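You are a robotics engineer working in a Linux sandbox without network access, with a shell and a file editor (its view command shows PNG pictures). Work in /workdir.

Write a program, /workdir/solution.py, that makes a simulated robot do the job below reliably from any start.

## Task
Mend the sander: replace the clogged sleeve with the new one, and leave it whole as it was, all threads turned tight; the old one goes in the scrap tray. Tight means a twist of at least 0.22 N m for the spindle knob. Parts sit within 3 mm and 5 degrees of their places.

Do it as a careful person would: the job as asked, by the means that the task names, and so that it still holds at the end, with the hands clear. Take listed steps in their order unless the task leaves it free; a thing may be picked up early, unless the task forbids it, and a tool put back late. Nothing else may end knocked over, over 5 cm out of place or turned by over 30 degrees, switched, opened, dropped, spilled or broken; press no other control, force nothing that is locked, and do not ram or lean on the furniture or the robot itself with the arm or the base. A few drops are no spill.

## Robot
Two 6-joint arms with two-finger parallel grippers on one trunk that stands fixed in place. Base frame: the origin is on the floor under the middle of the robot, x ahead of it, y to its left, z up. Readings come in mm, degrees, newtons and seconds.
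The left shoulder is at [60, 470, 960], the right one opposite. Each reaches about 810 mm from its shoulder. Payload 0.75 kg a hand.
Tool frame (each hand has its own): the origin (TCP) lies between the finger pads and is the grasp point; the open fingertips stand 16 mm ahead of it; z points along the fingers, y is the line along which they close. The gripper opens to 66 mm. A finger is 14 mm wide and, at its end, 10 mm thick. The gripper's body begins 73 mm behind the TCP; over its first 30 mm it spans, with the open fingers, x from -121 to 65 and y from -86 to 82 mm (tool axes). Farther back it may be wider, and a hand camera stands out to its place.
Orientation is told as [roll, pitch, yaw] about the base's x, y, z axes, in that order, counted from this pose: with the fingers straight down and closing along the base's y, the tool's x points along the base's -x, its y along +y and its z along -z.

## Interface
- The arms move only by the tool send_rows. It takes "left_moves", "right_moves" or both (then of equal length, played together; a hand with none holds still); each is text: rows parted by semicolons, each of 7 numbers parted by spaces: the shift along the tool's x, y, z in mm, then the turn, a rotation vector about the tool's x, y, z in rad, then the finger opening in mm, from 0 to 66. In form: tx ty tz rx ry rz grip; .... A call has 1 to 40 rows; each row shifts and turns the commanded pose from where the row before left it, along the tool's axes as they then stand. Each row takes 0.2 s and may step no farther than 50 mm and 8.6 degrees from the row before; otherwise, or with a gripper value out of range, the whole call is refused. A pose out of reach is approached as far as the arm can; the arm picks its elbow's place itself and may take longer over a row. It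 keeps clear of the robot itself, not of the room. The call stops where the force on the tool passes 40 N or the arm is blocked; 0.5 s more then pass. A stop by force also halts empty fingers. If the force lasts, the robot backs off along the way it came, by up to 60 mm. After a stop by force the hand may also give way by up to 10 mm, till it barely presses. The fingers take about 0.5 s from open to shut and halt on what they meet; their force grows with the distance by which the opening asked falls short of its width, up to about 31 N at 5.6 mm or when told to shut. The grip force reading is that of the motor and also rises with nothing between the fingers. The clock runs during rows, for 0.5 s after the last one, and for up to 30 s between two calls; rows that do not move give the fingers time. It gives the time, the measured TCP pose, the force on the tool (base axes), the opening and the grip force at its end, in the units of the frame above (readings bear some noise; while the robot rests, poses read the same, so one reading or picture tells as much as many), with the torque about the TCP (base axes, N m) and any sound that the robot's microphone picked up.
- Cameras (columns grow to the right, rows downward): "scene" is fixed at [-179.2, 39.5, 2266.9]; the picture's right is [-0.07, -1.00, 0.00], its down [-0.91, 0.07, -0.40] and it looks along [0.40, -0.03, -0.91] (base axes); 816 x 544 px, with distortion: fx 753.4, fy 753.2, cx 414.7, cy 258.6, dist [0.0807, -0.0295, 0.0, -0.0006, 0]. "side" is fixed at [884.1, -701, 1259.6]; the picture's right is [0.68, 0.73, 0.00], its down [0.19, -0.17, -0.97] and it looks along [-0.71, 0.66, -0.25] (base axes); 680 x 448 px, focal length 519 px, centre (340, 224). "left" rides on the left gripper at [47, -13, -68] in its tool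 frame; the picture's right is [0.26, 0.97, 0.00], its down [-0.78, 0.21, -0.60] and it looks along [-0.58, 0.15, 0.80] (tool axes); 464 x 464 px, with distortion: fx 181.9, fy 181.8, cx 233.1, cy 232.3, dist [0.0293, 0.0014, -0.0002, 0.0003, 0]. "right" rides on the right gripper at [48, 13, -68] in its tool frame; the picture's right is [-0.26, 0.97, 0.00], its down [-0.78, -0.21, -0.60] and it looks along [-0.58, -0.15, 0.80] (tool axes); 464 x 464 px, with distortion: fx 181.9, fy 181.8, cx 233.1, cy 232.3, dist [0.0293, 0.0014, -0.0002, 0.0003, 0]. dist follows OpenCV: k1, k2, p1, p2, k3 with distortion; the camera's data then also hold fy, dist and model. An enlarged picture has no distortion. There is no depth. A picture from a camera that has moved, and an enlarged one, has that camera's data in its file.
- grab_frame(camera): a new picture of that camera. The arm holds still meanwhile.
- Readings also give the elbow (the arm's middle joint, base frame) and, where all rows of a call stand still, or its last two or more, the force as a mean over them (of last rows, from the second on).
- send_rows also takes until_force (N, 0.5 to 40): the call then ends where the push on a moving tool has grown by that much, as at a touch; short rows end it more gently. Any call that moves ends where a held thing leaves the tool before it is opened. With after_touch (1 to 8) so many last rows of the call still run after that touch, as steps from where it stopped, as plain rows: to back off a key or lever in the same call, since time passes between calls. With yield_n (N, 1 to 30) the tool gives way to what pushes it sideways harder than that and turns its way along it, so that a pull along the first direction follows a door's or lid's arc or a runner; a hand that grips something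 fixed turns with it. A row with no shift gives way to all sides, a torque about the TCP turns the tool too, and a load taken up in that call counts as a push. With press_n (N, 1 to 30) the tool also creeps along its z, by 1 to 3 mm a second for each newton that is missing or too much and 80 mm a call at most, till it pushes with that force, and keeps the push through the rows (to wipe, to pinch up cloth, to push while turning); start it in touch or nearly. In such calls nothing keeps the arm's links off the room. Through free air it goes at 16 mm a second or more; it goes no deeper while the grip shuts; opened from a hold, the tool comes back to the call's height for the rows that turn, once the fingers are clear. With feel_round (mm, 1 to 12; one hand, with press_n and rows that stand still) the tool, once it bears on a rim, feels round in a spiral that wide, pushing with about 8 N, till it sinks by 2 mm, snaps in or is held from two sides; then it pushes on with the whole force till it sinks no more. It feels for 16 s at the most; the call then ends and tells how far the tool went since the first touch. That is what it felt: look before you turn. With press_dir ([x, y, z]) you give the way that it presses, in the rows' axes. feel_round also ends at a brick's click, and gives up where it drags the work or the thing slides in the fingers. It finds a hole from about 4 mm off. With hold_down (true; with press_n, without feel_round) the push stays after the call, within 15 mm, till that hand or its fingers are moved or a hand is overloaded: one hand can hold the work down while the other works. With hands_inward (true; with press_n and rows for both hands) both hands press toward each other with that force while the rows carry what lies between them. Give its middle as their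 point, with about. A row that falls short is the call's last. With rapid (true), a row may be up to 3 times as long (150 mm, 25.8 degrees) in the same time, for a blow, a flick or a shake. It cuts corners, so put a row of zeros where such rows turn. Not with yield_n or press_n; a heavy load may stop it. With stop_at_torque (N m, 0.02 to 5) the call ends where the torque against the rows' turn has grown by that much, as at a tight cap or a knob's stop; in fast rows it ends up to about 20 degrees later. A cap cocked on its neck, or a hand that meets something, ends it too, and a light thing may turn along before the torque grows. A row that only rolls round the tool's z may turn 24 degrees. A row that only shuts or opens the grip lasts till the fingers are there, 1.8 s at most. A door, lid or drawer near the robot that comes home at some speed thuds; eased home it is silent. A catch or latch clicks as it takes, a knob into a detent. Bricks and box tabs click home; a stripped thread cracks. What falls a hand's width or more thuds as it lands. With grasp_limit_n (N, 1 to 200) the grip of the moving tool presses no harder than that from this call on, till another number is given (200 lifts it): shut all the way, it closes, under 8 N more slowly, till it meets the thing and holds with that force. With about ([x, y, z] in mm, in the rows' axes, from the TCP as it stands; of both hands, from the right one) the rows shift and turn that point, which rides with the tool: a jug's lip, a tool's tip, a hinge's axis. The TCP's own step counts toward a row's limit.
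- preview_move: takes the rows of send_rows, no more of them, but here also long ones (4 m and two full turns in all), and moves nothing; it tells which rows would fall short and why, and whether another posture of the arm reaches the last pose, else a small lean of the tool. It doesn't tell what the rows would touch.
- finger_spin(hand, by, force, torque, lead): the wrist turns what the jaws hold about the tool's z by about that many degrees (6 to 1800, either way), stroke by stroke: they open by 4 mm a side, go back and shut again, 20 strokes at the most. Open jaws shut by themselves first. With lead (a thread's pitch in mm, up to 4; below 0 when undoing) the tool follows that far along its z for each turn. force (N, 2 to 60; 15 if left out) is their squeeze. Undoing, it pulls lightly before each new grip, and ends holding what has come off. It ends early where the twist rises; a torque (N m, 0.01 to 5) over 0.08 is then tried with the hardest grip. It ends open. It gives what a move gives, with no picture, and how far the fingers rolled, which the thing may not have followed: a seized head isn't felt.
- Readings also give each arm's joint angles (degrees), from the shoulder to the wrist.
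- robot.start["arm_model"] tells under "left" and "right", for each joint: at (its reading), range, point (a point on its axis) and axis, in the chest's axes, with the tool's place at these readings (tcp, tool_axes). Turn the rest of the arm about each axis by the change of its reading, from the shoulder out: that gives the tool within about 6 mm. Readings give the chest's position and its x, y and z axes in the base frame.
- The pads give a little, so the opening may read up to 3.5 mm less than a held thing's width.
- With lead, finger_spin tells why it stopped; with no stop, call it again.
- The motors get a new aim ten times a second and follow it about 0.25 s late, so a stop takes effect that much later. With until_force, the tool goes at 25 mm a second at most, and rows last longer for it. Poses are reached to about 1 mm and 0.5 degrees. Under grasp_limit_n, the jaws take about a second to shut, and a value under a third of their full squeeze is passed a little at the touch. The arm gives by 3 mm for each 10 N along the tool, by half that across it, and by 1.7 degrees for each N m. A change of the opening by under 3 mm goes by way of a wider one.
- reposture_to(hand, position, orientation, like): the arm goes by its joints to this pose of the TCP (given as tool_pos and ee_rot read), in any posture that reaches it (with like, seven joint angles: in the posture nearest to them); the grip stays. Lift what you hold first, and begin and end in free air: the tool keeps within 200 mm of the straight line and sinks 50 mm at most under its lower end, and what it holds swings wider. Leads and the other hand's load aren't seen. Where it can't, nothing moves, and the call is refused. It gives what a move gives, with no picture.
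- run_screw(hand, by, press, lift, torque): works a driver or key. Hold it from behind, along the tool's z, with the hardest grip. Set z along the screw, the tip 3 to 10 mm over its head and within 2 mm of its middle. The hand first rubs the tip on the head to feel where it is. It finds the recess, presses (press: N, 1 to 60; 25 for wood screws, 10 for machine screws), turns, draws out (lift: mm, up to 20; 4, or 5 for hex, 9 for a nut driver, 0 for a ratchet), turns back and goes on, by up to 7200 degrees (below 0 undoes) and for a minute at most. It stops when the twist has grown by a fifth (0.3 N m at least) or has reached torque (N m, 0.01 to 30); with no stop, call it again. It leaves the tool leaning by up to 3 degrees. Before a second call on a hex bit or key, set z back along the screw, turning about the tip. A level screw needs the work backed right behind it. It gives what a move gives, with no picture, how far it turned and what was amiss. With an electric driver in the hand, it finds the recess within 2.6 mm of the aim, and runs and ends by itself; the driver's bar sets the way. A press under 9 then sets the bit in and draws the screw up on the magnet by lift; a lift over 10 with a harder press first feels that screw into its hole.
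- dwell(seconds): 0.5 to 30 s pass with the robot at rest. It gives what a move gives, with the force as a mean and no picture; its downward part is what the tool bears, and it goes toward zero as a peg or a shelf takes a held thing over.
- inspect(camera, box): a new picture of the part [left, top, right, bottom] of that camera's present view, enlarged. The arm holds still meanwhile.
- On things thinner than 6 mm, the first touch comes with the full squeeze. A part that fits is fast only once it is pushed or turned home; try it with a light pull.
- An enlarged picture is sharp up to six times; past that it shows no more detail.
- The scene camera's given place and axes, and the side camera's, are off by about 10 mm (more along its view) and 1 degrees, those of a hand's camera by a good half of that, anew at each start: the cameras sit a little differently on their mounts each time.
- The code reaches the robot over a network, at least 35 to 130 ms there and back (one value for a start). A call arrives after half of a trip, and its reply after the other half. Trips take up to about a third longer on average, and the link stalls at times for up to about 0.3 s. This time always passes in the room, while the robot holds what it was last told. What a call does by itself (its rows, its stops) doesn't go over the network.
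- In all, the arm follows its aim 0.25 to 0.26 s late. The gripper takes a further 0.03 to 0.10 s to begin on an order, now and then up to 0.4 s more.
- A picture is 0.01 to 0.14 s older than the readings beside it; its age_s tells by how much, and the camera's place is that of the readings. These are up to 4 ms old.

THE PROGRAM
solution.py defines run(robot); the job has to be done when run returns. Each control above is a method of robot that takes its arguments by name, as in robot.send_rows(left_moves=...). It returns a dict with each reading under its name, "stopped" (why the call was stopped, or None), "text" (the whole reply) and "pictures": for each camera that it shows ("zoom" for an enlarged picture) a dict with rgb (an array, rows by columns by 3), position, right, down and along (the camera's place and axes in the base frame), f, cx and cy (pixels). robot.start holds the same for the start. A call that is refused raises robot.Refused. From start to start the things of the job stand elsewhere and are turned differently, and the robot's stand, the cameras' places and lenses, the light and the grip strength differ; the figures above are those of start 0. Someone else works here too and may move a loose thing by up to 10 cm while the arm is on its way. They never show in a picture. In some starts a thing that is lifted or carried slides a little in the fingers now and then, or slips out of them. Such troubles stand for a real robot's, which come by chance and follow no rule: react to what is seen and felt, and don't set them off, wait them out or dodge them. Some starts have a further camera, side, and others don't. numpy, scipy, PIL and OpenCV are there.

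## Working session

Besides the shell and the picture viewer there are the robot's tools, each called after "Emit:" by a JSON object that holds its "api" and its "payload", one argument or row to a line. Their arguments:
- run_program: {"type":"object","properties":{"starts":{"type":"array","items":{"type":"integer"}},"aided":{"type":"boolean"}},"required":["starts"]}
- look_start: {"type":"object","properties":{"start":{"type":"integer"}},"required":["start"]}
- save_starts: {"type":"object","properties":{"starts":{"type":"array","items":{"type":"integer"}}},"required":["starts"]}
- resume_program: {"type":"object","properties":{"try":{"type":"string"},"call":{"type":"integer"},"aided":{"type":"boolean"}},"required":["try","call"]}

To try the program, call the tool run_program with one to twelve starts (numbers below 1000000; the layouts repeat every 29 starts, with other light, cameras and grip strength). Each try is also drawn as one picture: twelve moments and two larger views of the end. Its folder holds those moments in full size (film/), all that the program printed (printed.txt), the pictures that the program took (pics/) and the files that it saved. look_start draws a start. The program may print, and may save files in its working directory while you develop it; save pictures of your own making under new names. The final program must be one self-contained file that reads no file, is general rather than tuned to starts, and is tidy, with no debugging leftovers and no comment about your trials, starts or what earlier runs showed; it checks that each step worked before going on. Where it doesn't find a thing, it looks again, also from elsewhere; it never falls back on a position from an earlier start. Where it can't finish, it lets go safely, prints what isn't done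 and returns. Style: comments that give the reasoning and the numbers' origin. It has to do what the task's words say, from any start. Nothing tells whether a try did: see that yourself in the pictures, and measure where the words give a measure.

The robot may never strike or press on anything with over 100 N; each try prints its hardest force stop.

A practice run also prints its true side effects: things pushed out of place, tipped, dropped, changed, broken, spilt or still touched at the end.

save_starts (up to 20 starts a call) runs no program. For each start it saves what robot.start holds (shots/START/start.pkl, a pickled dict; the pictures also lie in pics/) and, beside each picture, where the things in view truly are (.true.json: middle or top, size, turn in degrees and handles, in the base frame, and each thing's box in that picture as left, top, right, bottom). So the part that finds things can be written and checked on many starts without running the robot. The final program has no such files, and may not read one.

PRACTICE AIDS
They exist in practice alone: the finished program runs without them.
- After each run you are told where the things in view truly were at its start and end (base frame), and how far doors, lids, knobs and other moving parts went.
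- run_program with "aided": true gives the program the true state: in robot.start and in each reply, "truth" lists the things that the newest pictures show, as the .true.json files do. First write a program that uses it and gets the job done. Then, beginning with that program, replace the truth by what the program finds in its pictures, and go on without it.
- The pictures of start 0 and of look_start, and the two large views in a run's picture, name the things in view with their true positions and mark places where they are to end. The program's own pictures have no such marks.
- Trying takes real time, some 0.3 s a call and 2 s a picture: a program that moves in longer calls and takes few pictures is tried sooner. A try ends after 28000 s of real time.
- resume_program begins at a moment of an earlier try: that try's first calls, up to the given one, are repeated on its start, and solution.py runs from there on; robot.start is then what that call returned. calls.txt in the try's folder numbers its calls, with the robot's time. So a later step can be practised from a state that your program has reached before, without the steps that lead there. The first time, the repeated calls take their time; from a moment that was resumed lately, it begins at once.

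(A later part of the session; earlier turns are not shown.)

```bash
cd /workdir && ls && wc -l src/*.py && cat src/a_geom.py src/b_vision.py
```

```text
build.py
dev.py
fing.py
fing2.py
fing3.py
fing4.py
fm.pkl
kin.py
loc0.py
pics
poses5.pkl
runs
shots
show.py
solution.py
src
start0
t1.py
t2.py
util.py
v
vis0.py
vis1.py
   73 src/a_geom.py
  324 src/b_vision.py
  164 src/c_arm.py
  303 src/d_job.py
   24 src/e1.py
   30 src/e10.py
   21 src/e11.py
   13 src/e2.py
   10 src/e3.py
   12 src/e4.py
   15 src/e5.py
   24 src/e6.py
    8 src/e7.py
   21 src/e8.py
   22 src/e9.py
   16 src/exp_2.py
   64 src/exp_base.py
  152 src/exp_vis.py
   17 src/m1.py
   86 src/z_dev.py
 1399 total
import cv2
import numpy as np
from scipy.ndimage import gaussian_filter1d
from scipy.optimize import least_squares
from scipy.spatial.transform import Rotation

inv, norm = np.linalg.inv, np.linalg.norm
rad, deg = np.radians, np.degrees
UP = np.array([0.0, 0.0, 1.0])


class Trouble(Exception):
    """A step could not be done or could not be confirmed."""


# ---------------------------------------------------------------- poses (4 x 4, mm)

def turn(vector):
    return Rotation.from_rotvec(vector).as_matrix()


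def turn_of(matrix):
    return Rotation.from_matrix(matrix[:3, :3]).as_rotvec()


def pose(place=(0, 0, 0), axes=np.eye(3)):
    out = np.eye(4)
    out[:3, :3], out[:3, 3] = axes, place
    return out


def step(x):
    """The pose of a shift x[:3] and a rotation vector x[3:]."""
    return pose(x[:3], turn(x[3:]))


def step_of(matrix):
    return np.r_[matrix[:3, 3], turn_of(matrix)]


def apply(matrix, points):
    return np.asarray(points, float) @ matrix[:3, :3].T + matrix[:3, 3]


def shifted(matrix, by):
    return pose(by) @ matrix


def about_y(angle):
    return turn([0, angle, 0])


def about_z(angle):
    return turn([0, 0, angle])


def heading(vector):
    return np.arctan2(vector[1], vector[0])


def lean(matrix):
    """Degrees between a pose's z and the vertical."""
    return deg(np.arccos(np.clip(matrix[2, 2], -1, 1)))


def lattice(*spans):
    """All combinations of the given values, one to a row."""
    return np.stack(np.meshgrid(*spans, indexing="ij"), -1).reshape(-1, len(spans)).astype(float)


def span(half, stride):
    count = int(np.ceil(half / stride))
    return np.arange(-count, count + 1) * stride


# ---------------------------------------------------------------- shapes

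class Shape:
    """A thing that stands along its own z. Solids (radius, from, to) hide what is behind them;
    rims (radius, height, slack) and walls (radius, from, to, slack) are the edges it shows.
    Slack is how far, in mm, an edge may lie from the model."""

    def __init__(self, name, height, solids, rims, walls):
        self.name, self.height, self.solids, self.rims, self.walls = name, height, solids, rims, walls
        self.radius = max(solid[0] for solid in solids)

    def edges(self, eye):
        """Rows of point, tangent and slack, as seen from this place in the shape's frame."""
        out = []
        for radius, z, slack in self.rims:
            a = np.linspace(0, 2 * np.pi, int(14 + 1.6 * radius), endpoint=False)
            out.append(rows(radius * np.cos(a), radius * np.sin(a), z, -np.sin(a), np.cos(a), 0, slack))
        for radius, low, high, slack in self.walls:
            z = np.linspace(low + 1.5, high - 1.5, int(3 + (high - low) / 4))
            graze = np.arccos(min(1.0, radius / max(norm(eye[:2]), 1e-6)))
            for a in heading(eye) + np.array([-graze, graze]):
                out.append(rows(radius * np.cos(a), radius * np.sin(a), z, 0, 0, 1, slack))
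        return self.unhidden(np.vstack(out), eye)

    def unhidden(self, edges, eye):
        return edges[~self.hides(edges[:, :3], eye)]

    def hides(self, points, eye, margin=-0.1):
        """Which points lie behind a solid. A margin below zero spares the edges on its own surface."""
        hidden = np.zeros(len(points), bool)
        way = eye - points
        rise = np.where(abs(way[:, 2]) < 1e-6, 1e-6, way[:, 2])
        nearest = -(points[:, :2] * way[:, :2]).sum(1) / ((way[:, :2] ** 2).sum(1) + 1e-9)
        for radius, low, high in self.solids:
            a, b = (low - margin - points[:, 2]) / rise, (high + margin - points[:, 2]) / rise
            first, last = np.maximum(np.minimum(a, b), 0), np.minimum(np.maximum(a, b), 1)
            at = np.clip(nearest, first, last)[:, None]
            hidden |= (first < last) & (norm(points[:, :2] + at * way[:, :2], axis=1) < radius + margin)
        return hidden


def rows(*columns):
    return np.stack(np.broadcast_arrays(*columns), 1).astype(float)


class Star(Shape):
    """The knob: five lobes, one of them along its x, over a round hub. Being black, the star shows
    its outline only: the lower edge of the flanks that face the eye, the upper edge of the others."""
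    MEAN, LOBE, LOW, HIGH = 17.8, 2.4, 8.5, 19.5

    def edges(self, eye):
        a = np.linspace(0, 2 * np.pi, 90, endpoint=False)
        flat = (self.MEAN + self.LOBE * np.cos(5 * a))[:, None] * np.c_[np.cos(a), np.sin(a)]
        along = np.roll(flat, -1, 0) - np.roll(flat, 1, 0)
        along /= norm(along, axis=1, keepdims=True)
        facing = ((eye[:2] - flat) * np.c_[along[:, 1], -along[:, 0]]).sum(1) > 0
        z = np.where(facing, self.LOW, self.HIGH)
        # An edge belongs to the outline only if the sight line misses the star at its other face.
        other = flat + (eye[:2] - flat) * ((self.LOW + self.HIGH - 2 * z) / (eye[2] - z + 1e-6))[:, None]
        clear = norm(other, axis=1) > self.MEAN + self.LOBE * np.cos(5 * np.arctan2(other[:, 1], other[:, 0]))
        return np.vstack([super().edges(eye), rows(*flat.T, z, *along.T, 0, 0.3)[clear]])


class Table(Shape):
    """The sander's square table, its red ring, and the drum and stud that stand on it."""
    HALF = 99.5

    def edges(self, eye):
        t, h = np.linspace(-0.92, 0.92, 24) * self.HALF, self.HALF
        sides = [rows(s * h, t, 0, 0, 1, 0, 0.8) for s in (-1, 1)] + [rows(t, s * h, 0, 1, 0, 0, 0.8) for s in (-1, 1)]
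        return np.vstack([super().edges(eye), self.unhidden(np.vstack(sides), eye)])


RING = 41.8
SANDER = Table("sander", 114, [(25, 0, 72), (23, 72, 76), (3.9, 76, 114)],
               [(RING, 0, 0.1), (25, 0, 0.3), (23, 76, 0.4)], [(25, 0, 72, 0.15), (3.9, 77, 113, 0.15)])
SLEEVE = Shape("sleeve", 76, [(27.5, 0, 76)], [(27.5, 0, 0.2), (27.5, 76, 0.15), (25.3, 76, 0.2)], [(27.5, 0, 76, 0.15)])
WASHER = Shape("washer", 9, [(28, 0, 9)], [(28, 0, 0.15), (28, 9, 0.1), (4.5, 9, 0.1)], [(28, 0, 9, 0.1)])
COLLAR = Shape("collar", 14, [(11, 0, 14)], [(11, 0, 0.1), (11, 14, 0.1), (4.5, 14, 0.1)], [(11, 0, 14, 0.1)])
KNOB = Star("knob", 20, [(9, 0, 8), (20.2, 8, 20)], [(9, 0, 0.3), (4.6, 20, 0.2)], [(9, 0, 8, 0.2)])

FINGER_X = 3.4


class Fingers:
    """The two fingers in the tool frame: wedges that widen from a 10 mm wide tip, 16 mm ahead of
    the TCP. Corner points are (x, y outward of the pad, z), measured from their outlines."""
    TIP_OUT, TIP_NEAR, TIP_FAR = (5.13, 1.05, 16), (5.13, 0.05, 16), (-5.13, 0.05, 16)
    BACK_OUT, BACK_FAR = (12.67, 20.34, -25), (-19.9, 4.06, -25)

    radius = 40

    def __init__(self, gap):
        self.gap = gap

    def edges(self, eye=None):
        """Tangents run so that the edge's normal in the picture points away from the finger."""
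        out = []
        for side in (-1, 1):
            for a, b, way, at in ((self.TIP_OUT, self.BACK_OUT, 1, np.linspace(0.08, 1, 24)),
                                  (self.TIP_NEAR, self.TIP_FAR, -1, np.linspace(0.2, 0.8, 8)),
                                  (self.TIP_FAR, self.BACK_FAR, -1, np.linspace(0.08, 1, 24))):
                a, b = [np.array([x + FINGER_X, side * (self.gap / 2 + y), z]) for x, y, z in (a, b)]
                out.append(rows(*(a + np.outer(at, b - a)).T, *(side * way * (b - a) / norm(b - a)), 0.1))
        return np.vstack(out)

    def hides(self, points, eye, margin):
        hidden = np.zeros(len(points), bool)
        for side in (-1, 1):
            corner = np.array([FINGER_X, side * self.gap / 2, 16])
            faces = np.array([[0, 0, 1], [0, -side, 0], [0, side, 0.47], [1, 0, 0.18], [-1, 0, 0.36]])
            limits = np.array([margin, -0.3, 1.1 + margin, 5.2 + margin, 5.2 + margin])
            start, end = (points - corner) @ faces.T - limits, (eye - corner) @ faces.T - limits
            cross = start / np.where(start == end, 1e-9, start - end)
            first = np.where(start > 0, np.where(end > 0, 2, cross), 0).max(1)
            last = np.where((end > 0) & (start <= 0), cross, 1).min(1)
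            hidden |= first < last
        return hidden


# ---------------------------------------------------------------- pictures

def sample(image, at):
    flat = np.asarray(at, np.float32).reshape(-1, 2)
    out = np.zeros((len(flat),) + image.shape[2:], np.float32)
    for k in range(0, len(flat), 30000):  # remap takes no more than 32767 columns
        part = flat[None, k:k + 30000]
        out[k:k + 30000] = cv2.remap(image, part, None, cv2.INTER_LINEAR, borderMode=cv2.BORDER_REPLICATE)[0]
    return out.reshape(at.shape[:-1] + image.shape[2:])


class View:
    """A picture with its lens. Points are in the camera's frame: right, down, along."""

    def __init__(self, picture):
        self.rgb = picture["rgb"].astype(np.float32)
        self.size = np.array(self.rgb.shape[1::-1])
        self.focal = np.array([picture["f"], picture.get("fy", picture["f"])])
        self.centre = np.array([picture["cx"], picture["cy"]]) - 0.5
        self.dist = np.array(picture.get("dist", np.zeros(5)), float)
        axes = np.array([picture["right"], picture["down"], picture["along"]]).T
        self.told = pose(picture["position"], Rotation.from_matrix(axes).as_matrix())
        self.tone = 16 * np.sqrt(self.rgb + 4)  # gives edges in the shade the weight of lit ones
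        self.fields = {}

    def pixels(self, points):
        x, y = np.moveaxis(points[..., :2] / np.maximum(points[..., 2:], 1e-3), -1, 0)
        k1, k2, p1, p2, k3 = self.dist
        r = np.minimum(x * x + y * y, 6)
        bent = [x * k + 2 * p1 * x * y + p2 * (r + 2 * x * x), y * k + p1 * (r + 2 * y * y) + 2 * p2 * x * y]
        return np.clip(np.stack(bent, -1) * self.focal + self.centre, -1e4, 1e4)

    def rays(self, pixels):
        pixels = np.asarray(pixels, float)
        ray = np.concatenate([(pixels - self.centre) / self.focal, np.ones(pixels.shape[:-1] + (1,))], -1)
        for _ in range(8):
            ray[..., :2] += (pixels - self.pixels(ray)) / self.focal
        return ray

    def inside(self, pixels, margin=3):
        return ((pixels > margin) & (pixels < self.size - 1 - margin)).all(-1)

    def project(self, placed, edges):
        """Pixels and unit normals of edges that belong to a thing at this pose."""
        at = self.pixels(apply(placed, edges[:, :3]))
        along = self.pixels(apply(placed, edges[:, :3] + 0.1 * edges[:, 3:6])) - at
        along /= norm(along, axis=1, keepdims=True) + 1e-9
        return at, np.c_[along[:, 1], -along[:, 0]]

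    def tint(self, channel):
        """How far one colour stands over the other two, whatever the brightness."""
        own, total = self.rgb[..., channel], self.rgb.sum(2)
        return cv2.GaussianBlur(255 * (1.5 * own - total / 2) / (total + 30), (0, 0), 0.7)

    def field(self, blur):
        """The direction of the edge at each pixel (as cosine and sine of twice its angle), near 1 in
        length for any clear edge, so that a faint one counts as much as a strong one."""
        if 0 not in self.fields:
            image = cv2.GaussianBlur(self.tone, (0, 0), 0.8)
            gx, gy = cv2.Sobel(image, -1, 1, 0) / 8, cv2.Sobel(image, -1, 0, 1) / 8
            xx, yy, xy = [cv2.GaussianBlur(g.mean(2), (0, 0), 0.8) for g in (gx * gx, gy * gy, gx * gy)]
            self.fields[0] = np.dstack([xx - yy, 2 * xy]) / (xx + yy + 3)[..., None]
        if blur not in self.fields:
            self.fields[blur] = cv2.GaussianBlur(self.fields[0], (0, 0), blur)
        return self.fields[blur]

    def find_edges(self, at, normals, reach, image=None):
        """Along each normal, the offset and strength of the best edge within reach. With an image of
        one channel, only edges that rise along the normal count."""
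        offsets = np.arange(-reach - 3, reach + 3.01, 0.5)
        line = at[:, None] + offsets[:, None] * normals[:, None]
        beside = (normals[:, ::-1] * [1, -1])[:, None]
        profile = sum(sample(self.tone if image is None else image, line + k * beside) for k in (-1.5, 0, 1.5)) / 3
        slope = 2 * gaussian_filter1d(profile, 1.4, axis=1, order=1)
        slope = (np.sqrt((slope ** 2).mean(2)) if image is None else slope)[:, 4:-4]
        offsets = offsets[5:-5]
        before, here, after = slope[:, :-2], slope[:, 1:-1], slope[:, 2:]
        merit = np.where((here >= before) & (here > after), np.sqrt(np.maximum(here, 0)), 0)
        best = (merit * np.exp(-0.5 * (offsets / reach) ** 2)).argmax(1)
        a, b, c, found = [x[np.arange(len(best)), best] for x in (before, here, after, merit)]
        return offsets[best] + 0.25 * (a - c) / np.minimum(a - 2 * b + c, -1e-6) * (found > 0), found ** 2


class Outline:
    """The edges that a thing shows to a camera. Its pieces are (shape, pose in the thing's frame);
    the things that may stand in the way are (shape, pose in the camera's frame)."""

    def __init__(self, view, pieces, blockers=()):
        self.view, self.pieces, self.blockers = view, pieces, list(blockers)

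    def visible(self, placed):
        eye, out = inv(placed)[:3, 3], []
        for shape, at in self.pieces:
            edges = shape.edges(apply(inv(at), eye))
            edges = np.c_[apply(at, edges[:, :3]), edges[:, 3:6] @ at[:3, :3].T, edges[:, 6]]
            for other, there in self.pieces:
                if other is not shape:
                    edges = edges[~other.hides(apply(inv(there), edges[:, :3]), apply(inv(there), eye))]
            out.append(edges)
        edges = np.vstack(out)
        points = apply(placed, edges[:, :3])
        seen = (points[:, 2] > 15) & self.view.inside(self.view.pixels(points))
        for shape, at in self.blockers:
            seen &= ~shape.hides(apply(inv(at), points), inv(at)[:3, 3], 0.8)
        return edges[seen]

    def scores(self, placed, steps, blur):
        """How well the edges agree with the picture after each of these small steps (1 at best)."""
        edges = self.visible(placed)
        if len(edges) < 12:
            return np.zeros(len(steps))
        _, n = self.view.project(placed, edges)
        doubled = np.c_[n[:, 0] ** 2 - n[:, 1] ** 2, 2 * n[:, 0] * n[:, 1]]
        moved = edges[:, :3] @ turn(steps[:, 3:]).transpose(0, 2, 1) + steps[:, None, :3]
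        at = self.view.pixels(apply(placed, moved))
        return ((sample(self.view.field(blur), at) * doubled).sum(2) * self.view.inside(at)).mean(1)

    def refine(self, placed, expected, spread, reaches=(4, 2.5, 2)):
        """Pulls the edges onto those of the picture, the pose being held to the expected one within
        the spread (mm and rad). Gives the pose, the share of edges that were met, and their number."""
        view, met = self.view, np.zeros(0, bool)
        for reach in reaches:
            edges = self.visible(placed)
            if len(edges) < 12:
                return placed, 0.0, 0
            at, normals = view.project(placed, edges)
            offset, strength = view.find_edges(at, normals, reach)
            target = at + offset[:, None] * normals
            sigma = np.hypot(0.35, edges[:, 6] * view.focal[0] / apply(placed, edges[:, :3])[:, 2])
            trust = np.clip((strength - 1) / 4, 0, 1)

            def miss(trial):
                return ((view.pixels(apply(trial, edges[:, :3])) - target) * normals).sum(1) / sigma

            for _ in range(4):
                r = miss(placed)
                slopes = np.stack([(miss(placed @ step(1e-4 * x)) - r) / 1e-4 for x in np.eye(6)], 1)
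                # Neighbouring points share their errors, so four of them count as one.
                weight = trust / (1 + (r / (0.6 * reach)) ** 2) ** 2 / 4
                pull = step_of(inv(expected) @ placed) / spread ** 2
                placed = placed @ step(-np.linalg.solve(slopes.T @ (weight[:, None] * slopes) + np.diag(spread ** -2.0),
                                                        slopes.T @ (weight * r) + pull))
            met = (abs(miss(placed)) < 1.8) & (strength > 2)
        return placed, met.mean(), met.sum()

    def fit(self, expected, spread, steps, blur=2, leads=4):
        """Refines the few most promising steps from the expected pose and keeps the best."""
        scores, fits = self.scores(expected, steps, blur), []
        scaled = steps * [1, 1, 1, *[self.pieces[0][0].radius * 2] * 3]
        for _ in range(leads):
            best = scores.argmax()
            fits.append(self.refine(expected @ step(steps[best]), expected, spread))
            scores[norm(scaled - scaled[best], axis=1) < 3] = -1
        return max(fits, key=lambda fit: fit[1] * np.sqrt(fit[2]))


def find_ring(view, expected, degrees):
    """Swings and scales the sander's expected pose about the camera till its ring is red inside and
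    grey outside. Gives that pose and the step in redness."""
    red, eye = np.clip(view.tint(0), 15, 60), inv(expected)[:3, 3]
    a = np.linspace(0, 2 * np.pi, 48, endpoint=False)
    circle = RING * np.c_[np.cos(a), np.sin(a), 0 * a]
    circle = circle[~Shape("stack", 0, [(31, 0, 86), (24, 100, 120)], [], []).hides(circle, eye)]
    if len(circle) < 8:
        return expected, 0.0
    swings = turn(rad(lattice(span(degrees, 0.6), span(degrees, 0.6), [0])))
    best = (0.0, expected)
    for scale in 1 + span(degrees / 100, 0.04):
        scaled = pose(scale * expected[:3, 3], expected[:3, :3])
        inner, outer = [view.pixels(apply(scaled, k * circle) @ swings.transpose(0, 2, 1)) for k in (0.95, 1.05)]
        contrast = ((sample(red, inner) - sample(red, outer)) * view.inside(outer)).mean(1)
        if contrast.max() > best[0]:
            best = (contrast.max(), pose(apply(pose(axes=swings[contrast.argmax()]), scaled[:3, 3]), expected[:3, :3]))
    return best[1], best[0]


def find_sander(outline, expected, degrees):
    """The ring fixes the table's middle; all other edges then fix how the table is turned about it."""
    placed, contrast = find_ring(outline.view, expected, degrees + 2)
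    if contrast < 8:
        return expected, 0.0, 0
    ring = Outline(outline.view, [(Shape("ring", 0, [(31, 0, 86)], [(RING, 0, 0.1)], []), pose())], outline.blockers)
    placed = ring.refine(placed, placed, np.r_[10, 10, 10, rad([0.5, 0.5, 0.1])], (4, 2.5))[0]
    stride = max(0.6, degrees / 8)
    steps = lattice([0], [0], [0], rad(span(degrees, stride)), rad(span(degrees, stride)), rad(span(degrees, 1.5 * stride)))
    return outline.fit(placed, np.r_[5, 5, 5, rad([degrees] * 3) / 2], steps)


def find_fingers(view, gap, mount):
    """Where the camera truly sits on the hand, from the dark fingers' outline. Gives that pose and
    the share of the outline that was met."""
    outline, expected = Outline(view, [(Fingers(gap), pose())]), inv(mount)
    edges = outline.visible(expected)
    _, normals = view.project(expected, edges)
    shifts = lattice(*[span(16, 2)] * 3)
    at = view.pixels(apply(expected, edges[:, :3] + shifts[:, None]))
    aside, grey = normals * view.focal[0] / 70, view.tone.mean(2)
    contrast = np.clip(sample(grey, at + aside) - sample(grey, at - aside), -50, 50).mean(1)
    placed = expected @ pose(shifts[contrast.argmax()])
    placed, share, _ = outline.refine(placed, expected, np.r_[20, 20, 20, rad([0.3] * 3)], (6, 4, 2.5, 2))
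    return inv(placed), share
```

```bash
cd /workdir && cat src/c_arm.py src/d_job.py
```

```text
# ---------------------------------------------------------------- arms

UPPER_ARM, FOREARM, HAND = np.array([59.55, 0, 300]), 300, 199.7
DOWN = np.diag([-1.0, 1.0, -1.0])
TIP = np.array([FINGER_X, 0, 16])
WIDE = 66


def forward(joints):
    """The tool's pose, from the shoulder."""
    axes = about_z(joints[0]) @ about_y(joints[1])
    place = axes @ UPPER_ARM
    axes = axes @ about_y(joints[2])
    place = place + FOREARM * axes[:, 2]
    axes = axes @ about_z(joints[3]) @ about_y(joints[4]) @ about_z(joints[5])
    return pose(place + HAND * axes[:, 2], axes)


def inverse(tool):
    """The joints for a tool pose, with the elbow up and the wrist bent down."""
    wrist, upper = tool[:3, 3] - HAND * tool[:3, 2], norm(UPPER_ARM)
    kink = np.arctan2(UPPER_ARM[0], UPPER_ARM[2])
    bend = np.arccos(np.clip((wrist @ wrist - upper ** 2 - FOREARM ** 2) / (2 * upper * FOREARM), -1, 1))
    rise = np.arctan2(norm(wrist[:2]), wrist[2]) - np.arctan2(FOREARM * np.sin(bend), upper + FOREARM * np.cos(bend))
    m = (about_z(heading(wrist)) @ about_y(rise + bend)).T @ tool[:3, :3]
    return np.array([heading(wrist), rise - kink, bend + kink,
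                     np.arctan2(m[1, 2], m[0, 2]), np.arccos(np.clip(m[2, 2], -1, 1)), np.arctan2(m[2, 1], -m[2, 0])])


def hand_pose(tip, towards, tilt):
    """The tool with its fingertips at this place, leaning forward from the vertical by tilt degrees."""
    axes = about_z(towards) @ about_y(-rad(tilt)) @ DOWN
    return pose(np.asarray(tip, float) - axes @ TIP, axes)


class Arm:
    """One arm with its camera. All poses that it takes and gives are in the sander's frame."""

    def __init__(self, robot, hand, sander):
        self.robot, self.hand = robot, hand
        self.side = 1 if hand == "left" else -1
        self.base = pose([60, 470 * self.side, 960])
        self.sander = sander
        self.zero, self.patch, self.sightings = np.zeros(6), np.zeros(6), []
        self.opening, self.held, self.grasp = WIDE, None, None
        self.read(robot.start)
        self.aim, self.home = self.joints.copy(), self.joints.copy()
        self.lens = View(robot.start["pictures"][hand])
        s = self.side
        self.mount = pose([47.55 + FINGER_X / 2, -12.55 * s, -68.5], Rotation.from_matrix(
            [[0.2559 * s, -0.7758, -0.5768], [0.9667, 0.2053 * s, 0.1527 * s], [0, -0.5967, 0.8025]]).as_matrix())

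    def read(self, reply):
        a, s = rad(reply[self.hand + "_joint angles"]), -self.side
        self.joints = np.array([s * a[0], a[1], a[3], s * a[4], a[5], s * a[6]])
        self.gap = reply[self.hand + "_finger_gap"]
        self.force = np.array(reply[self.hand + "_wrist_force"])
        self.twist = float(np.array(reply[self.hand + "_ft_torque"]) @ forward(self.joints)[:3, 2])
        self.stopped = reply.get("stopped")

    # ------------------------------------------------------------ where the hand truly is

    def tool_at(self, joints):
        tool = inv(self.sander) @ self.base @ forward(joints + self.zero)
        return pose(tool[:3, 3] + self.patch[:3], turn(self.patch[3:]) @ tool[:3, :3])

    def joints_for(self, goal):
        tool = pose(goal[:3, 3] - self.patch[:3], turn(-self.patch[3:]) @ goal[:3, :3])
        return inverse(inv(self.base) @ self.sander @ tool) - self.zero

    @property
    def tool(self):
        return self.tool_at(self.joints)

    @property
    def camera(self):
        return self.tool @ self.mount

    def towards(self, place):
        """The heading from the shoulder to a place."""
        return heading(np.asarray(place) - (inv(self.sander) @ self.base)[:3, 3])

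    def sighted(self, tool):
        """Takes in where the camera has found the tool to be."""
        self.sightings = [s for s in self.sightings if abs(s[0] - self.joints).max() > rad(4)] + [(self.joints, tool)]
        start = np.r_[self.sander[:3, 3], turn_of(self.sander)[2], self.zero]

        def unpack(x):
            self.sander, self.zero, self.patch = pose(x[:3], about_z(x[3])), x[4:], np.zeros(6)

        def error(joints, seen):
            told = self.tool_at(joints)
            return np.r_[seen[:3, 3] - told[:3, 3], turn_of(seen @ inv(told))]

        def misses(x):
            unpack(x)
            scale = np.r_[1, 1, 1, rad([0.4] * 3)]
            return np.concatenate([error(*s) / scale for s in self.sightings] + [self.zero / rad([1, 2, 2, 3, 3, 2])])

        unpack(least_squares(misses, start, loss="soft_l1", f_scale=2, x_scale=[1] * 3 + [0.003] * 7, max_nfev=6).x)
        self.patch = error(self.joints, tool)

    def look(self, points=None):
        """A picture, enlarged as far as it can be and still hold these points."""
        if points is None:
            return View(self.robot.grab_frame(camera=self.hand)["pictures"][self.hand])
        at = np.clip(self.lens.pixels(apply(inv(self.camera), points)), 0, self.lens.size)
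        low, high = at.min(0), at.max(0)
        side = int(np.clip((high - low).max() + 24, 110, self.lens.size.min()))
        corner = np.clip((low + high - side) / 2, 0, self.lens.size - side).astype(int).tolist()
        box = corner + [corner[0] + side, corner[1] + side]
        return View(self.robot.inspect(camera=self.hand, box=box)["pictures"]["zoom"])

    # ------------------------------------------------------------ moving

    def send(self, steps, **options):
        for k in range(0, len(steps), 40):
            text = ";".join("%.3f %.3f %.3f %.5f %.5f %.5f %.1f" % (*x, self.opening) for x in steps[k:k + 40])
            self.read(self.robot.send_rows(**{self.hand + "_moves": text}, **options))
            if self.stopped:
                break

    def follow(self, path, **options):
        """Leads the joints along a path, keeping the lag that they now have behind their aim."""
        lag = self.aim - self.joints
        aims = [forward(joints) for joints in [self.aim] + [joints + lag for joints in path]]
        self.send([step_of(inv(a) @ b) for a, b in zip(aims, aims[1:])], **options)
        self.aim = (self.joints if self.stopped else path[-1]) + lag
        if self.stopped and not options:
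            raise Trouble("the %s arm was stopped (%s)" % (self.hand, self.stopped))

    def move(self, goal, pace=25, **options):
        """Along a straight line, easing in and out; pace is the mean length of a row."""
        start = self.tool
        shift, spin = goal[:3, 3] - start[:3, 3], turn_of(inv(start) @ goal)
        count = int(np.ceil(max(norm(shift) / pace, deg(norm(spin)) / 5, 1e-3)))
        shares = (1 - np.cos(np.pi * np.arange(1, count + 1) / count)) / 2
        self.follow([self.joints_for(pose(start[:3, 3] + k * shift, start[:3, :3] @ turn(k * spin))) for k in shares], **options)

    def miss(self, goal, point=TIP):
        """How far a point of the hand is from its goal: across, in height, and the turn in degrees."""
        off = apply(self.tool, point) - apply(goal, point)
        return np.array([norm(off[:2]), abs(off[2]), deg(norm(turn_of(inv(goal) @ self.tool)))])

    def settle(self, goal, within=(3, 4, 2), point=TIP, tries=8):
        """The joints stick and sag, so each move is followed by others that make up what is missing."""
        for _ in range(tries):
            if (self.miss(goal, point) < within).all():
                return True
            self.move(goal)
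        return (self.miss(goal, point) < within).all()

    def grip(self, opening):
        self.opening = min(opening, WIDE)
        self.send([np.zeros(6)])

    def roll(self, degrees, stride=23.5, **options):
        """Turns the last joint alone, clockwise as the hand sees it. Gives the degrees turned."""
        count, before = int(np.ceil(abs(degrees) / stride)), self.joints[5]
        self.send([np.r_[0, 0, 0, 0, 0, rad(degrees) / count]] * count, **options)
        self.aim[5] = self.joints[5]
        return deg(self.joints[5] - before)


# ---------------------------------------------------------------- the job

STUD_TOP, DRUM_TOP, BENCH = 114, 76, -78
SEAT = {SLEEVE: 0, WASHER: 77, COLLAR: 86, KNOB: 100}
TIP_HEIGHT = {SLEEVE: 46, WASHER: 3, COLLAR: 3.5, KNOB: 6}
SPOT = {SLEEVE: (-64, -64), WASHER: (-62, 62), COLLAR: (-72, 0), KNOB: (15, 72)}
TILT, DIAGONAL = 22, rad(-45)
CLEAR = STUD_TOP + 14


class Part:
    def __init__(self, name, shape, at, mounted=False):
        self.name, self.shape, self.pose, self.mounted = name, shape, at, mounted

    @property
    def place(self):
        return self.pose[:3, 3]

    def corners(self, margin=4):
        r = self.shape.radius + margin
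        a = np.arange(8) * np.pi / 4
        return apply(self.pose, np.vstack([rows(r * np.cos(a), r * np.sin(a), z) for z in (-margin, self.shape.height + margin)]))


def upright(place, yaw=0.0):
    return pose(place, about_z(yaw))


def yaw_of(matrix):
    return heading(matrix[:3, 0])


class Job:
    def __init__(self, robot, sander, new, tray):
        self.robot = robot
        self.left, self.right = Arm(robot, "left", sander), Arm(robot, "right", sander)
        self.old, self.washer, self.collar, self.knob = [
            Part(name, shape, pose([0, 0, SEAT[shape]]), True)
            for name, shape in (("clogged sleeve", SLEEVE), ("washer", WASHER), ("collar", COLLAR), ("knob", KNOB))]
        self.new = Part("new sleeve", SLEEVE, pose(apply(inv(sander), new)))
        self.tray = apply(inv(sander), tray)
        self.parts = [self.old, self.washer, self.collar, self.knob, self.new]

    # ------------------------------------------------------------ looking

    def blockers(self, arm, spared):
        """All that may stand in the camera's way, in its frame."""
        if arm.held:
            arm.held.pose = arm.tool @ arm.grasp
        things = [(part.shape, part.pose) for part in self.parts if part not in spared]
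        things += [(Fingers(arm.gap), arm.tool)] + ([] if SANDER in spared else [(SANDER, pose())])
        return [(shape, inv(arm.camera) @ at) for shape, at in things]

    def sight(self, arm, view, doubt=None):
        """Finds the hand's true pose from the sander. Doubt is how many degrees it may be off."""
        stack = [part for part in self.parts if part.mounted and part is not self.knob]
        pieces = [(SANDER, pose())] + [(part.shape, pose([0, 0, SEAT[part.shape]])) for part in stack]
        outline, expected = Outline(view, pieces, self.blockers(arm, stack + [SANDER])), inv(arm.camera)
        share = count = 0
        if doubt is None:
            placed, share, count = outline.fit(expected, np.r_[4, 4, 4, rad([1] * 3)], lattice(*[span(6, 1.5)] * 3, [0], [0], [0]), leads=2)
        if share < 0.65 or count < 40:
            placed, share, count = find_sander(outline, expected, doubt or 5)
        if share < 0.6 or count < 40:
            return False
        arm.sighted(inv(arm.mount @ placed))
        return True

    def spot(self, arm, view, part, doubt=6):
        """Finds a part that stands within doubt mm of where it is thought to be."""
        outline = Outline(view, [(part.shape, pose())], self.blockers(arm, [part]))
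        yaws = rad(span(36, 8)) if part.shape is KNOB else [0]
        steps = lattice(span(doubt, 1.5), span(doubt, 1.5), span(3, 3), [0], [0], yaws)
        spread = np.r_[doubt, doubt, 2, rad([1.5, 1.5, 40])]
        placed, share, count = outline.fit(inv(arm.camera) @ upright(part.place, yaw_of(part.pose)), spread, steps)
        if share < 0.6 or count < 20:
            return False
        part.pose = arm.camera @ placed
        return True

    def check_grasp(self, arm, view):
        """Finds how the held part now lies in the fingers."""
        part = arm.held
        outline, expected = Outline(view, [(part.shape, pose())], self.blockers(arm, [part])), inv(arm.mount) @ arm.grasp
        yaws = rad(span(12, 6)) if part.shape is KNOB else [0]
        for far, tilt in ((3, 0), (7.5, 8)):
            steps = lattice(*[span(far, 1.5)] * 3, rad(span(tilt, 8)), rad(span(tilt, 8)), yaws)
            placed, share, count = outline.fit(expected, np.r_[far, far, far, rad([2 + tilt, 2 + tilt, 10])], steps, blur=3)
            if share > 0.65 and count >= 20:
                arm.grasp = arm.mount @ placed
                part.pose = arm.tool @ arm.grasp
                return True
        return False

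    def watch(self, arm, part, doubt=6):
        """Looks at the sander and then, closer, at a part."""
        sighted = self.sight(arm, arm.look())
        if part is arm.held:
            part.pose = arm.tool @ arm.grasp
            return self.check_grasp(arm, arm.look(part.corners())) and sighted
        return self.spot(arm, arm.look(part.corners(doubt)), part, doubt) and sighted

    def take_bearings(self, arm, back, height, tilt):
        """Brings a hand near the sander for the first time, and lets it learn where it is."""
        towards = arm.towards([0, 0, 0])
        arm.settle(hand_pose(about_z(towards) @ [-back, 0, height], towards, tilt), (8, 8, 3))
        view = arm.look()
        mount, share = find_fingers(view, arm.gap, arm.mount)
        if share < 0.6:
            raise Trouble("the %s camera does not show its fingers" % arm.hand)
        arm.mount = mount
        if not self.sight(arm, view, 12):
            raise Trouble("the %s camera does not find the sander" % arm.hand)

    # ------------------------------------------------------------ picking and placing

    def facing(self, arm, place):
        return arm.towards(place) if norm(place[:2]) < 20 else DIAGONAL

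    def travel(self, arm, goal):
        """Goes to a pose over the stud's top."""
        lowest = [apply(arm.grasp, [0, 0, 0])] if arm.held else [TIP]
        ends = [shifted(end, UP * max(0, CLEAR - apply(end, lowest)[0, 2])) for end in (arm.tool, goal)]
        if norm(apply(goal, lowest)[0, :2] - apply(arm.tool, lowest)[0, :2]) > 15:
            for end in ends:
                arm.settle(end, (6, 6, 4))
        arm.settle(goal)

    def grip_pose(self, arm, part, towards, tilt):
        if part.shape is KNOB:
            towards += (yaw_of(part.pose) + np.pi / 2 - towards + rad(18)) % rad(36) - rad(18)
        return hand_pose(apply(part.pose, [0, 0, TIP_HEIGHT[part.shape]]), towards, tilt)

    def pick(self, arm, part, towards=None, tilt=TILT):
        towards = self.facing(arm, part.place) if towards is None else towards
        above = part.shape.height - TIP_HEIGHT[part.shape]
        self.travel(arm, shifted(self.grip_pose(arm, part, towards, tilt), UP * (above + 22)))
        arm.grip(2 * part.shape.radius + 18)
        if not self.watch(arm, part, 9):
            raise Trouble("the %s is not to be seen" % part.name)
        arm.settle(shifted(self.grip_pose(arm, part, towards, tilt), UP * (above + 4)), (1.5, 3, 1.5))
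        self.watch(arm, part, 3)
        goal = self.grip_pose(arm, part, towards, tilt)
        arm.settle(shifted(goal, UP * 4), (1.5, 2.5, 1.5))
        arm.settle(goal, (1.2, 1.3, 1.5))
        arm.grip(0)
        if not -5 < arm.gap - 2 * part.shape.radius < 1:
            raise Trouble("the fingers did not close on the %s" % part.name)
        arm.held, arm.grasp = part, inv(arm.tool) @ part.pose
        if not part.mounted:
            arm.grasp[1, 3] = 0
        mounted, part.mounted = part.mounted, False
        self.rise(arm, (CLEAR - part.place[2]) if mounted else 20)
        if not self.watch(arm, part):
            raise Trouble("the %s is not in the hand" % part.name)

    def rise(self, arm, by):
        """Straight up, in stretches short enough to make up for the joints' drift."""
        start = arm.tool
        for _ in range(int(by / 15) + 6):
            done = arm.tool[2, 3] - start[2, 3]
            if done > by - 4:
                return
            arm.move(shifted(start, UP * min(by, done + (10 if done < 8 else 22))), pace=8)
        raise Trouble("the %s arm cannot lift" % arm.hand)

    def carry_pose(self, arm, place, towards):
        """The tool's pose that stands the held part upright at a place, the hand heading as told."""
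        goal = pose(place) @ inv(arm.grasp)
        swing = towards + np.pi / 2 - heading(goal[:3, 1])
        return upright(place, swing) @ inv(arm.grasp)

    def sink(self, arm, place, towards, stride=3.0, push=14):
        """Lowers the held part towards a place till it is there or has borne `push` mm of lag."""
        lag = 0
        while lag < push:
            before = (arm.tool @ arm.grasp)[2, 3]
            if before < place[2] + 0.5:
                break
            arm.move(self.carry_pose(arm, [place[0], place[1], before - stride], towards))
            lag = max(0, lag + stride - (before - (arm.tool @ arm.grasp)[2, 3]))
        return (arm.tool @ arm.grasp)[2, 3]

    def release(self, arm):
        part = arm.held
        part.pose = arm.tool @ arm.grasp
        arm.grip(2 * part.shape.radius + 16)
        arm.held = arm.grasp = None
        self.rise(arm, part.shape.height - TIP_HEIGHT[part.shape] + 20)

    def put_down(self, arm, place, towards=DIAGONAL):
        part, place = arm.held, np.array(place, float)
        self.travel(arm, self.carry_pose(arm, place + 16 * UP, towards))
        self.watch(arm, part)
        arm.settle(self.carry_pose(arm, place + 7 * UP, towards), (2, 3, 1.5))
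        height = self.sink(arm, place - 6 * UP, towards, push=8)
        if abs(height - place[2]) > 5:
            raise Trouble("the %s found no footing" % part.name)
        self.release(arm)
        if not self.watch(arm, part):
            raise Trouble("the %s does not stand where it was put" % part.name)

    def park(self, part):
        self.pick(self.left, part)
        self.put_down(self.left, [*SPOT[part.shape], 0])

    def thread_on(self, arm):
        """Lowers the held part over the stud or the drum, down to its seat."""
        part, towards = arm.held, arm.towards([0, 0, 0])
        entry = DRUM_TOP if part.shape is SLEEVE else STUD_TOP
        seat = SEAT[part.shape] + (7 if part.shape is KNOB else 0)
        self.travel(arm, self.carry_pose(arm, CLEAR * UP, towards))
        for attempt in range(5):
            for height, within in ((entry + 12, (1.5, 3, 1)), (entry + 5, (0.6, 2, 1))):
                self.watch(arm, part)
                arm.settle(self.carry_pose(arm, height * UP, towards), within, arm.grasp[:3, 3])
            self.watch(arm, part)
            height = self.sink(arm, (entry - 5) * UP, towards, 2.5)
            if height < entry - 3:
                break
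            self.watch(arm, part)
            self.rise(arm, 12)
        else:
            raise Trouble("the %s does not go on" % part.name)
        height = self.sink(arm, (seat - 6) * UP, towards, 8 if part.shape is SLEEVE else 4, 40 if part.shape is SLEEVE else 12)
        self.watch(arm, part)
        self.release(arm)
        part.pose = upright([0, 0, seat], yaw_of(part.pose))
        self.watch(arm, part, 3)
        part.mounted = True

    # ------------------------------------------------------------ the knob

    def knob_pose(self, arm, roll):
        """The tool over the knob, as upright as the arm reaches, with the TCP in the star's middle."""
        place = np.array([0, 0, self.knob.place[2] + 12])
        for tilt in np.arange(0, 15, 0.5):
            axes = about_z(arm.towards(place)) @ about_y(-rad(tilt)) @ DOWN
            if arm.joints_for(pose(place, axes))[2] > rad(30):
                break
        return pose(place, axes @ about_z(rad(roll)))

    def phase(self, arm, roll):
        """The roll near this one at which a lobe points straight at a finger."""
        return roll + (deg(arm.towards([0, 0, 0]) - yaw_of(self.knob.pose)) + 90 - roll + 18) % 36 - 18

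    def reach_for_knob(self):
        arm, knob = self.left, self.knob
        towards = arm.towards([0, 0, 0])
        self.travel(arm, hand_pose([0, 0, knob.place[2] + 42], towards, 15))
        arm.grip(56)
        if not self.watch(arm, knob, 3):
            raise Trouble("the knob is not to be seen")
        arm.settle(hand_pose([0, 0, knob.place[2] + 18], towards, 10), (2, 3, 2))
        self.watch(arm, knob, 3)
        arm.settle(self.knob_pose(arm, 0), (1.5, 3, 1.5))
        self.watch(arm, knob, 3)

    def regrip(self, roll):
        """Rolls the open hand back, centres it anew and closes it on the knob."""
        arm = self.left
        roll = self.phase(arm, roll)
        now = deg(turn_of(inv(self.knob_pose(arm, 0)) @ arm.tool)[2])
        arm.roll(roll - now)
        arm.settle(self.knob_pose(arm, roll), (1.5, 3, 2), np.zeros(3), 4)
        arm.grip(0)
        if not 33 < arm.gap < 41:
            raise Trouble("the fingers did not close on the knob")

    def stroke(self, degrees, **options):
        turned = self.left.roll(degrees, **options)
        self.knob.pose = upright(self.knob.place, yaw_of(self.knob.pose) - rad(turned))
        return turned

    def unscrew(self):
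        arm, knob = self.left, self.knob
        self.reach_for_knob()
        for _ in range(11):
            self.regrip(144)
            self.stroke(-288)
            arm.grip(54)
            self.watch(arm, knob, 3)
        self.leave_knob()

    def leave_knob(self):
        arm = self.left
        arm.roll(-deg(arm.joints[5]))
        arm.settle(hand_pose([0, 0, self.knob.place[2] + 30], arm.towards([0, 0, 0]), 15))

    def tighten(self):
        arm, knob = self.left, self.knob
        self.reach_for_knob()
        for _ in range(14):
            self.regrip(-144)
            self.stroke(288, stride=12, stop_at_torque=0.35)
            stopped = arm.stopped
            arm.grip(54)
            self.watch(arm, knob, 3)
            if stopped:
                break
        self.leave_knob()
```

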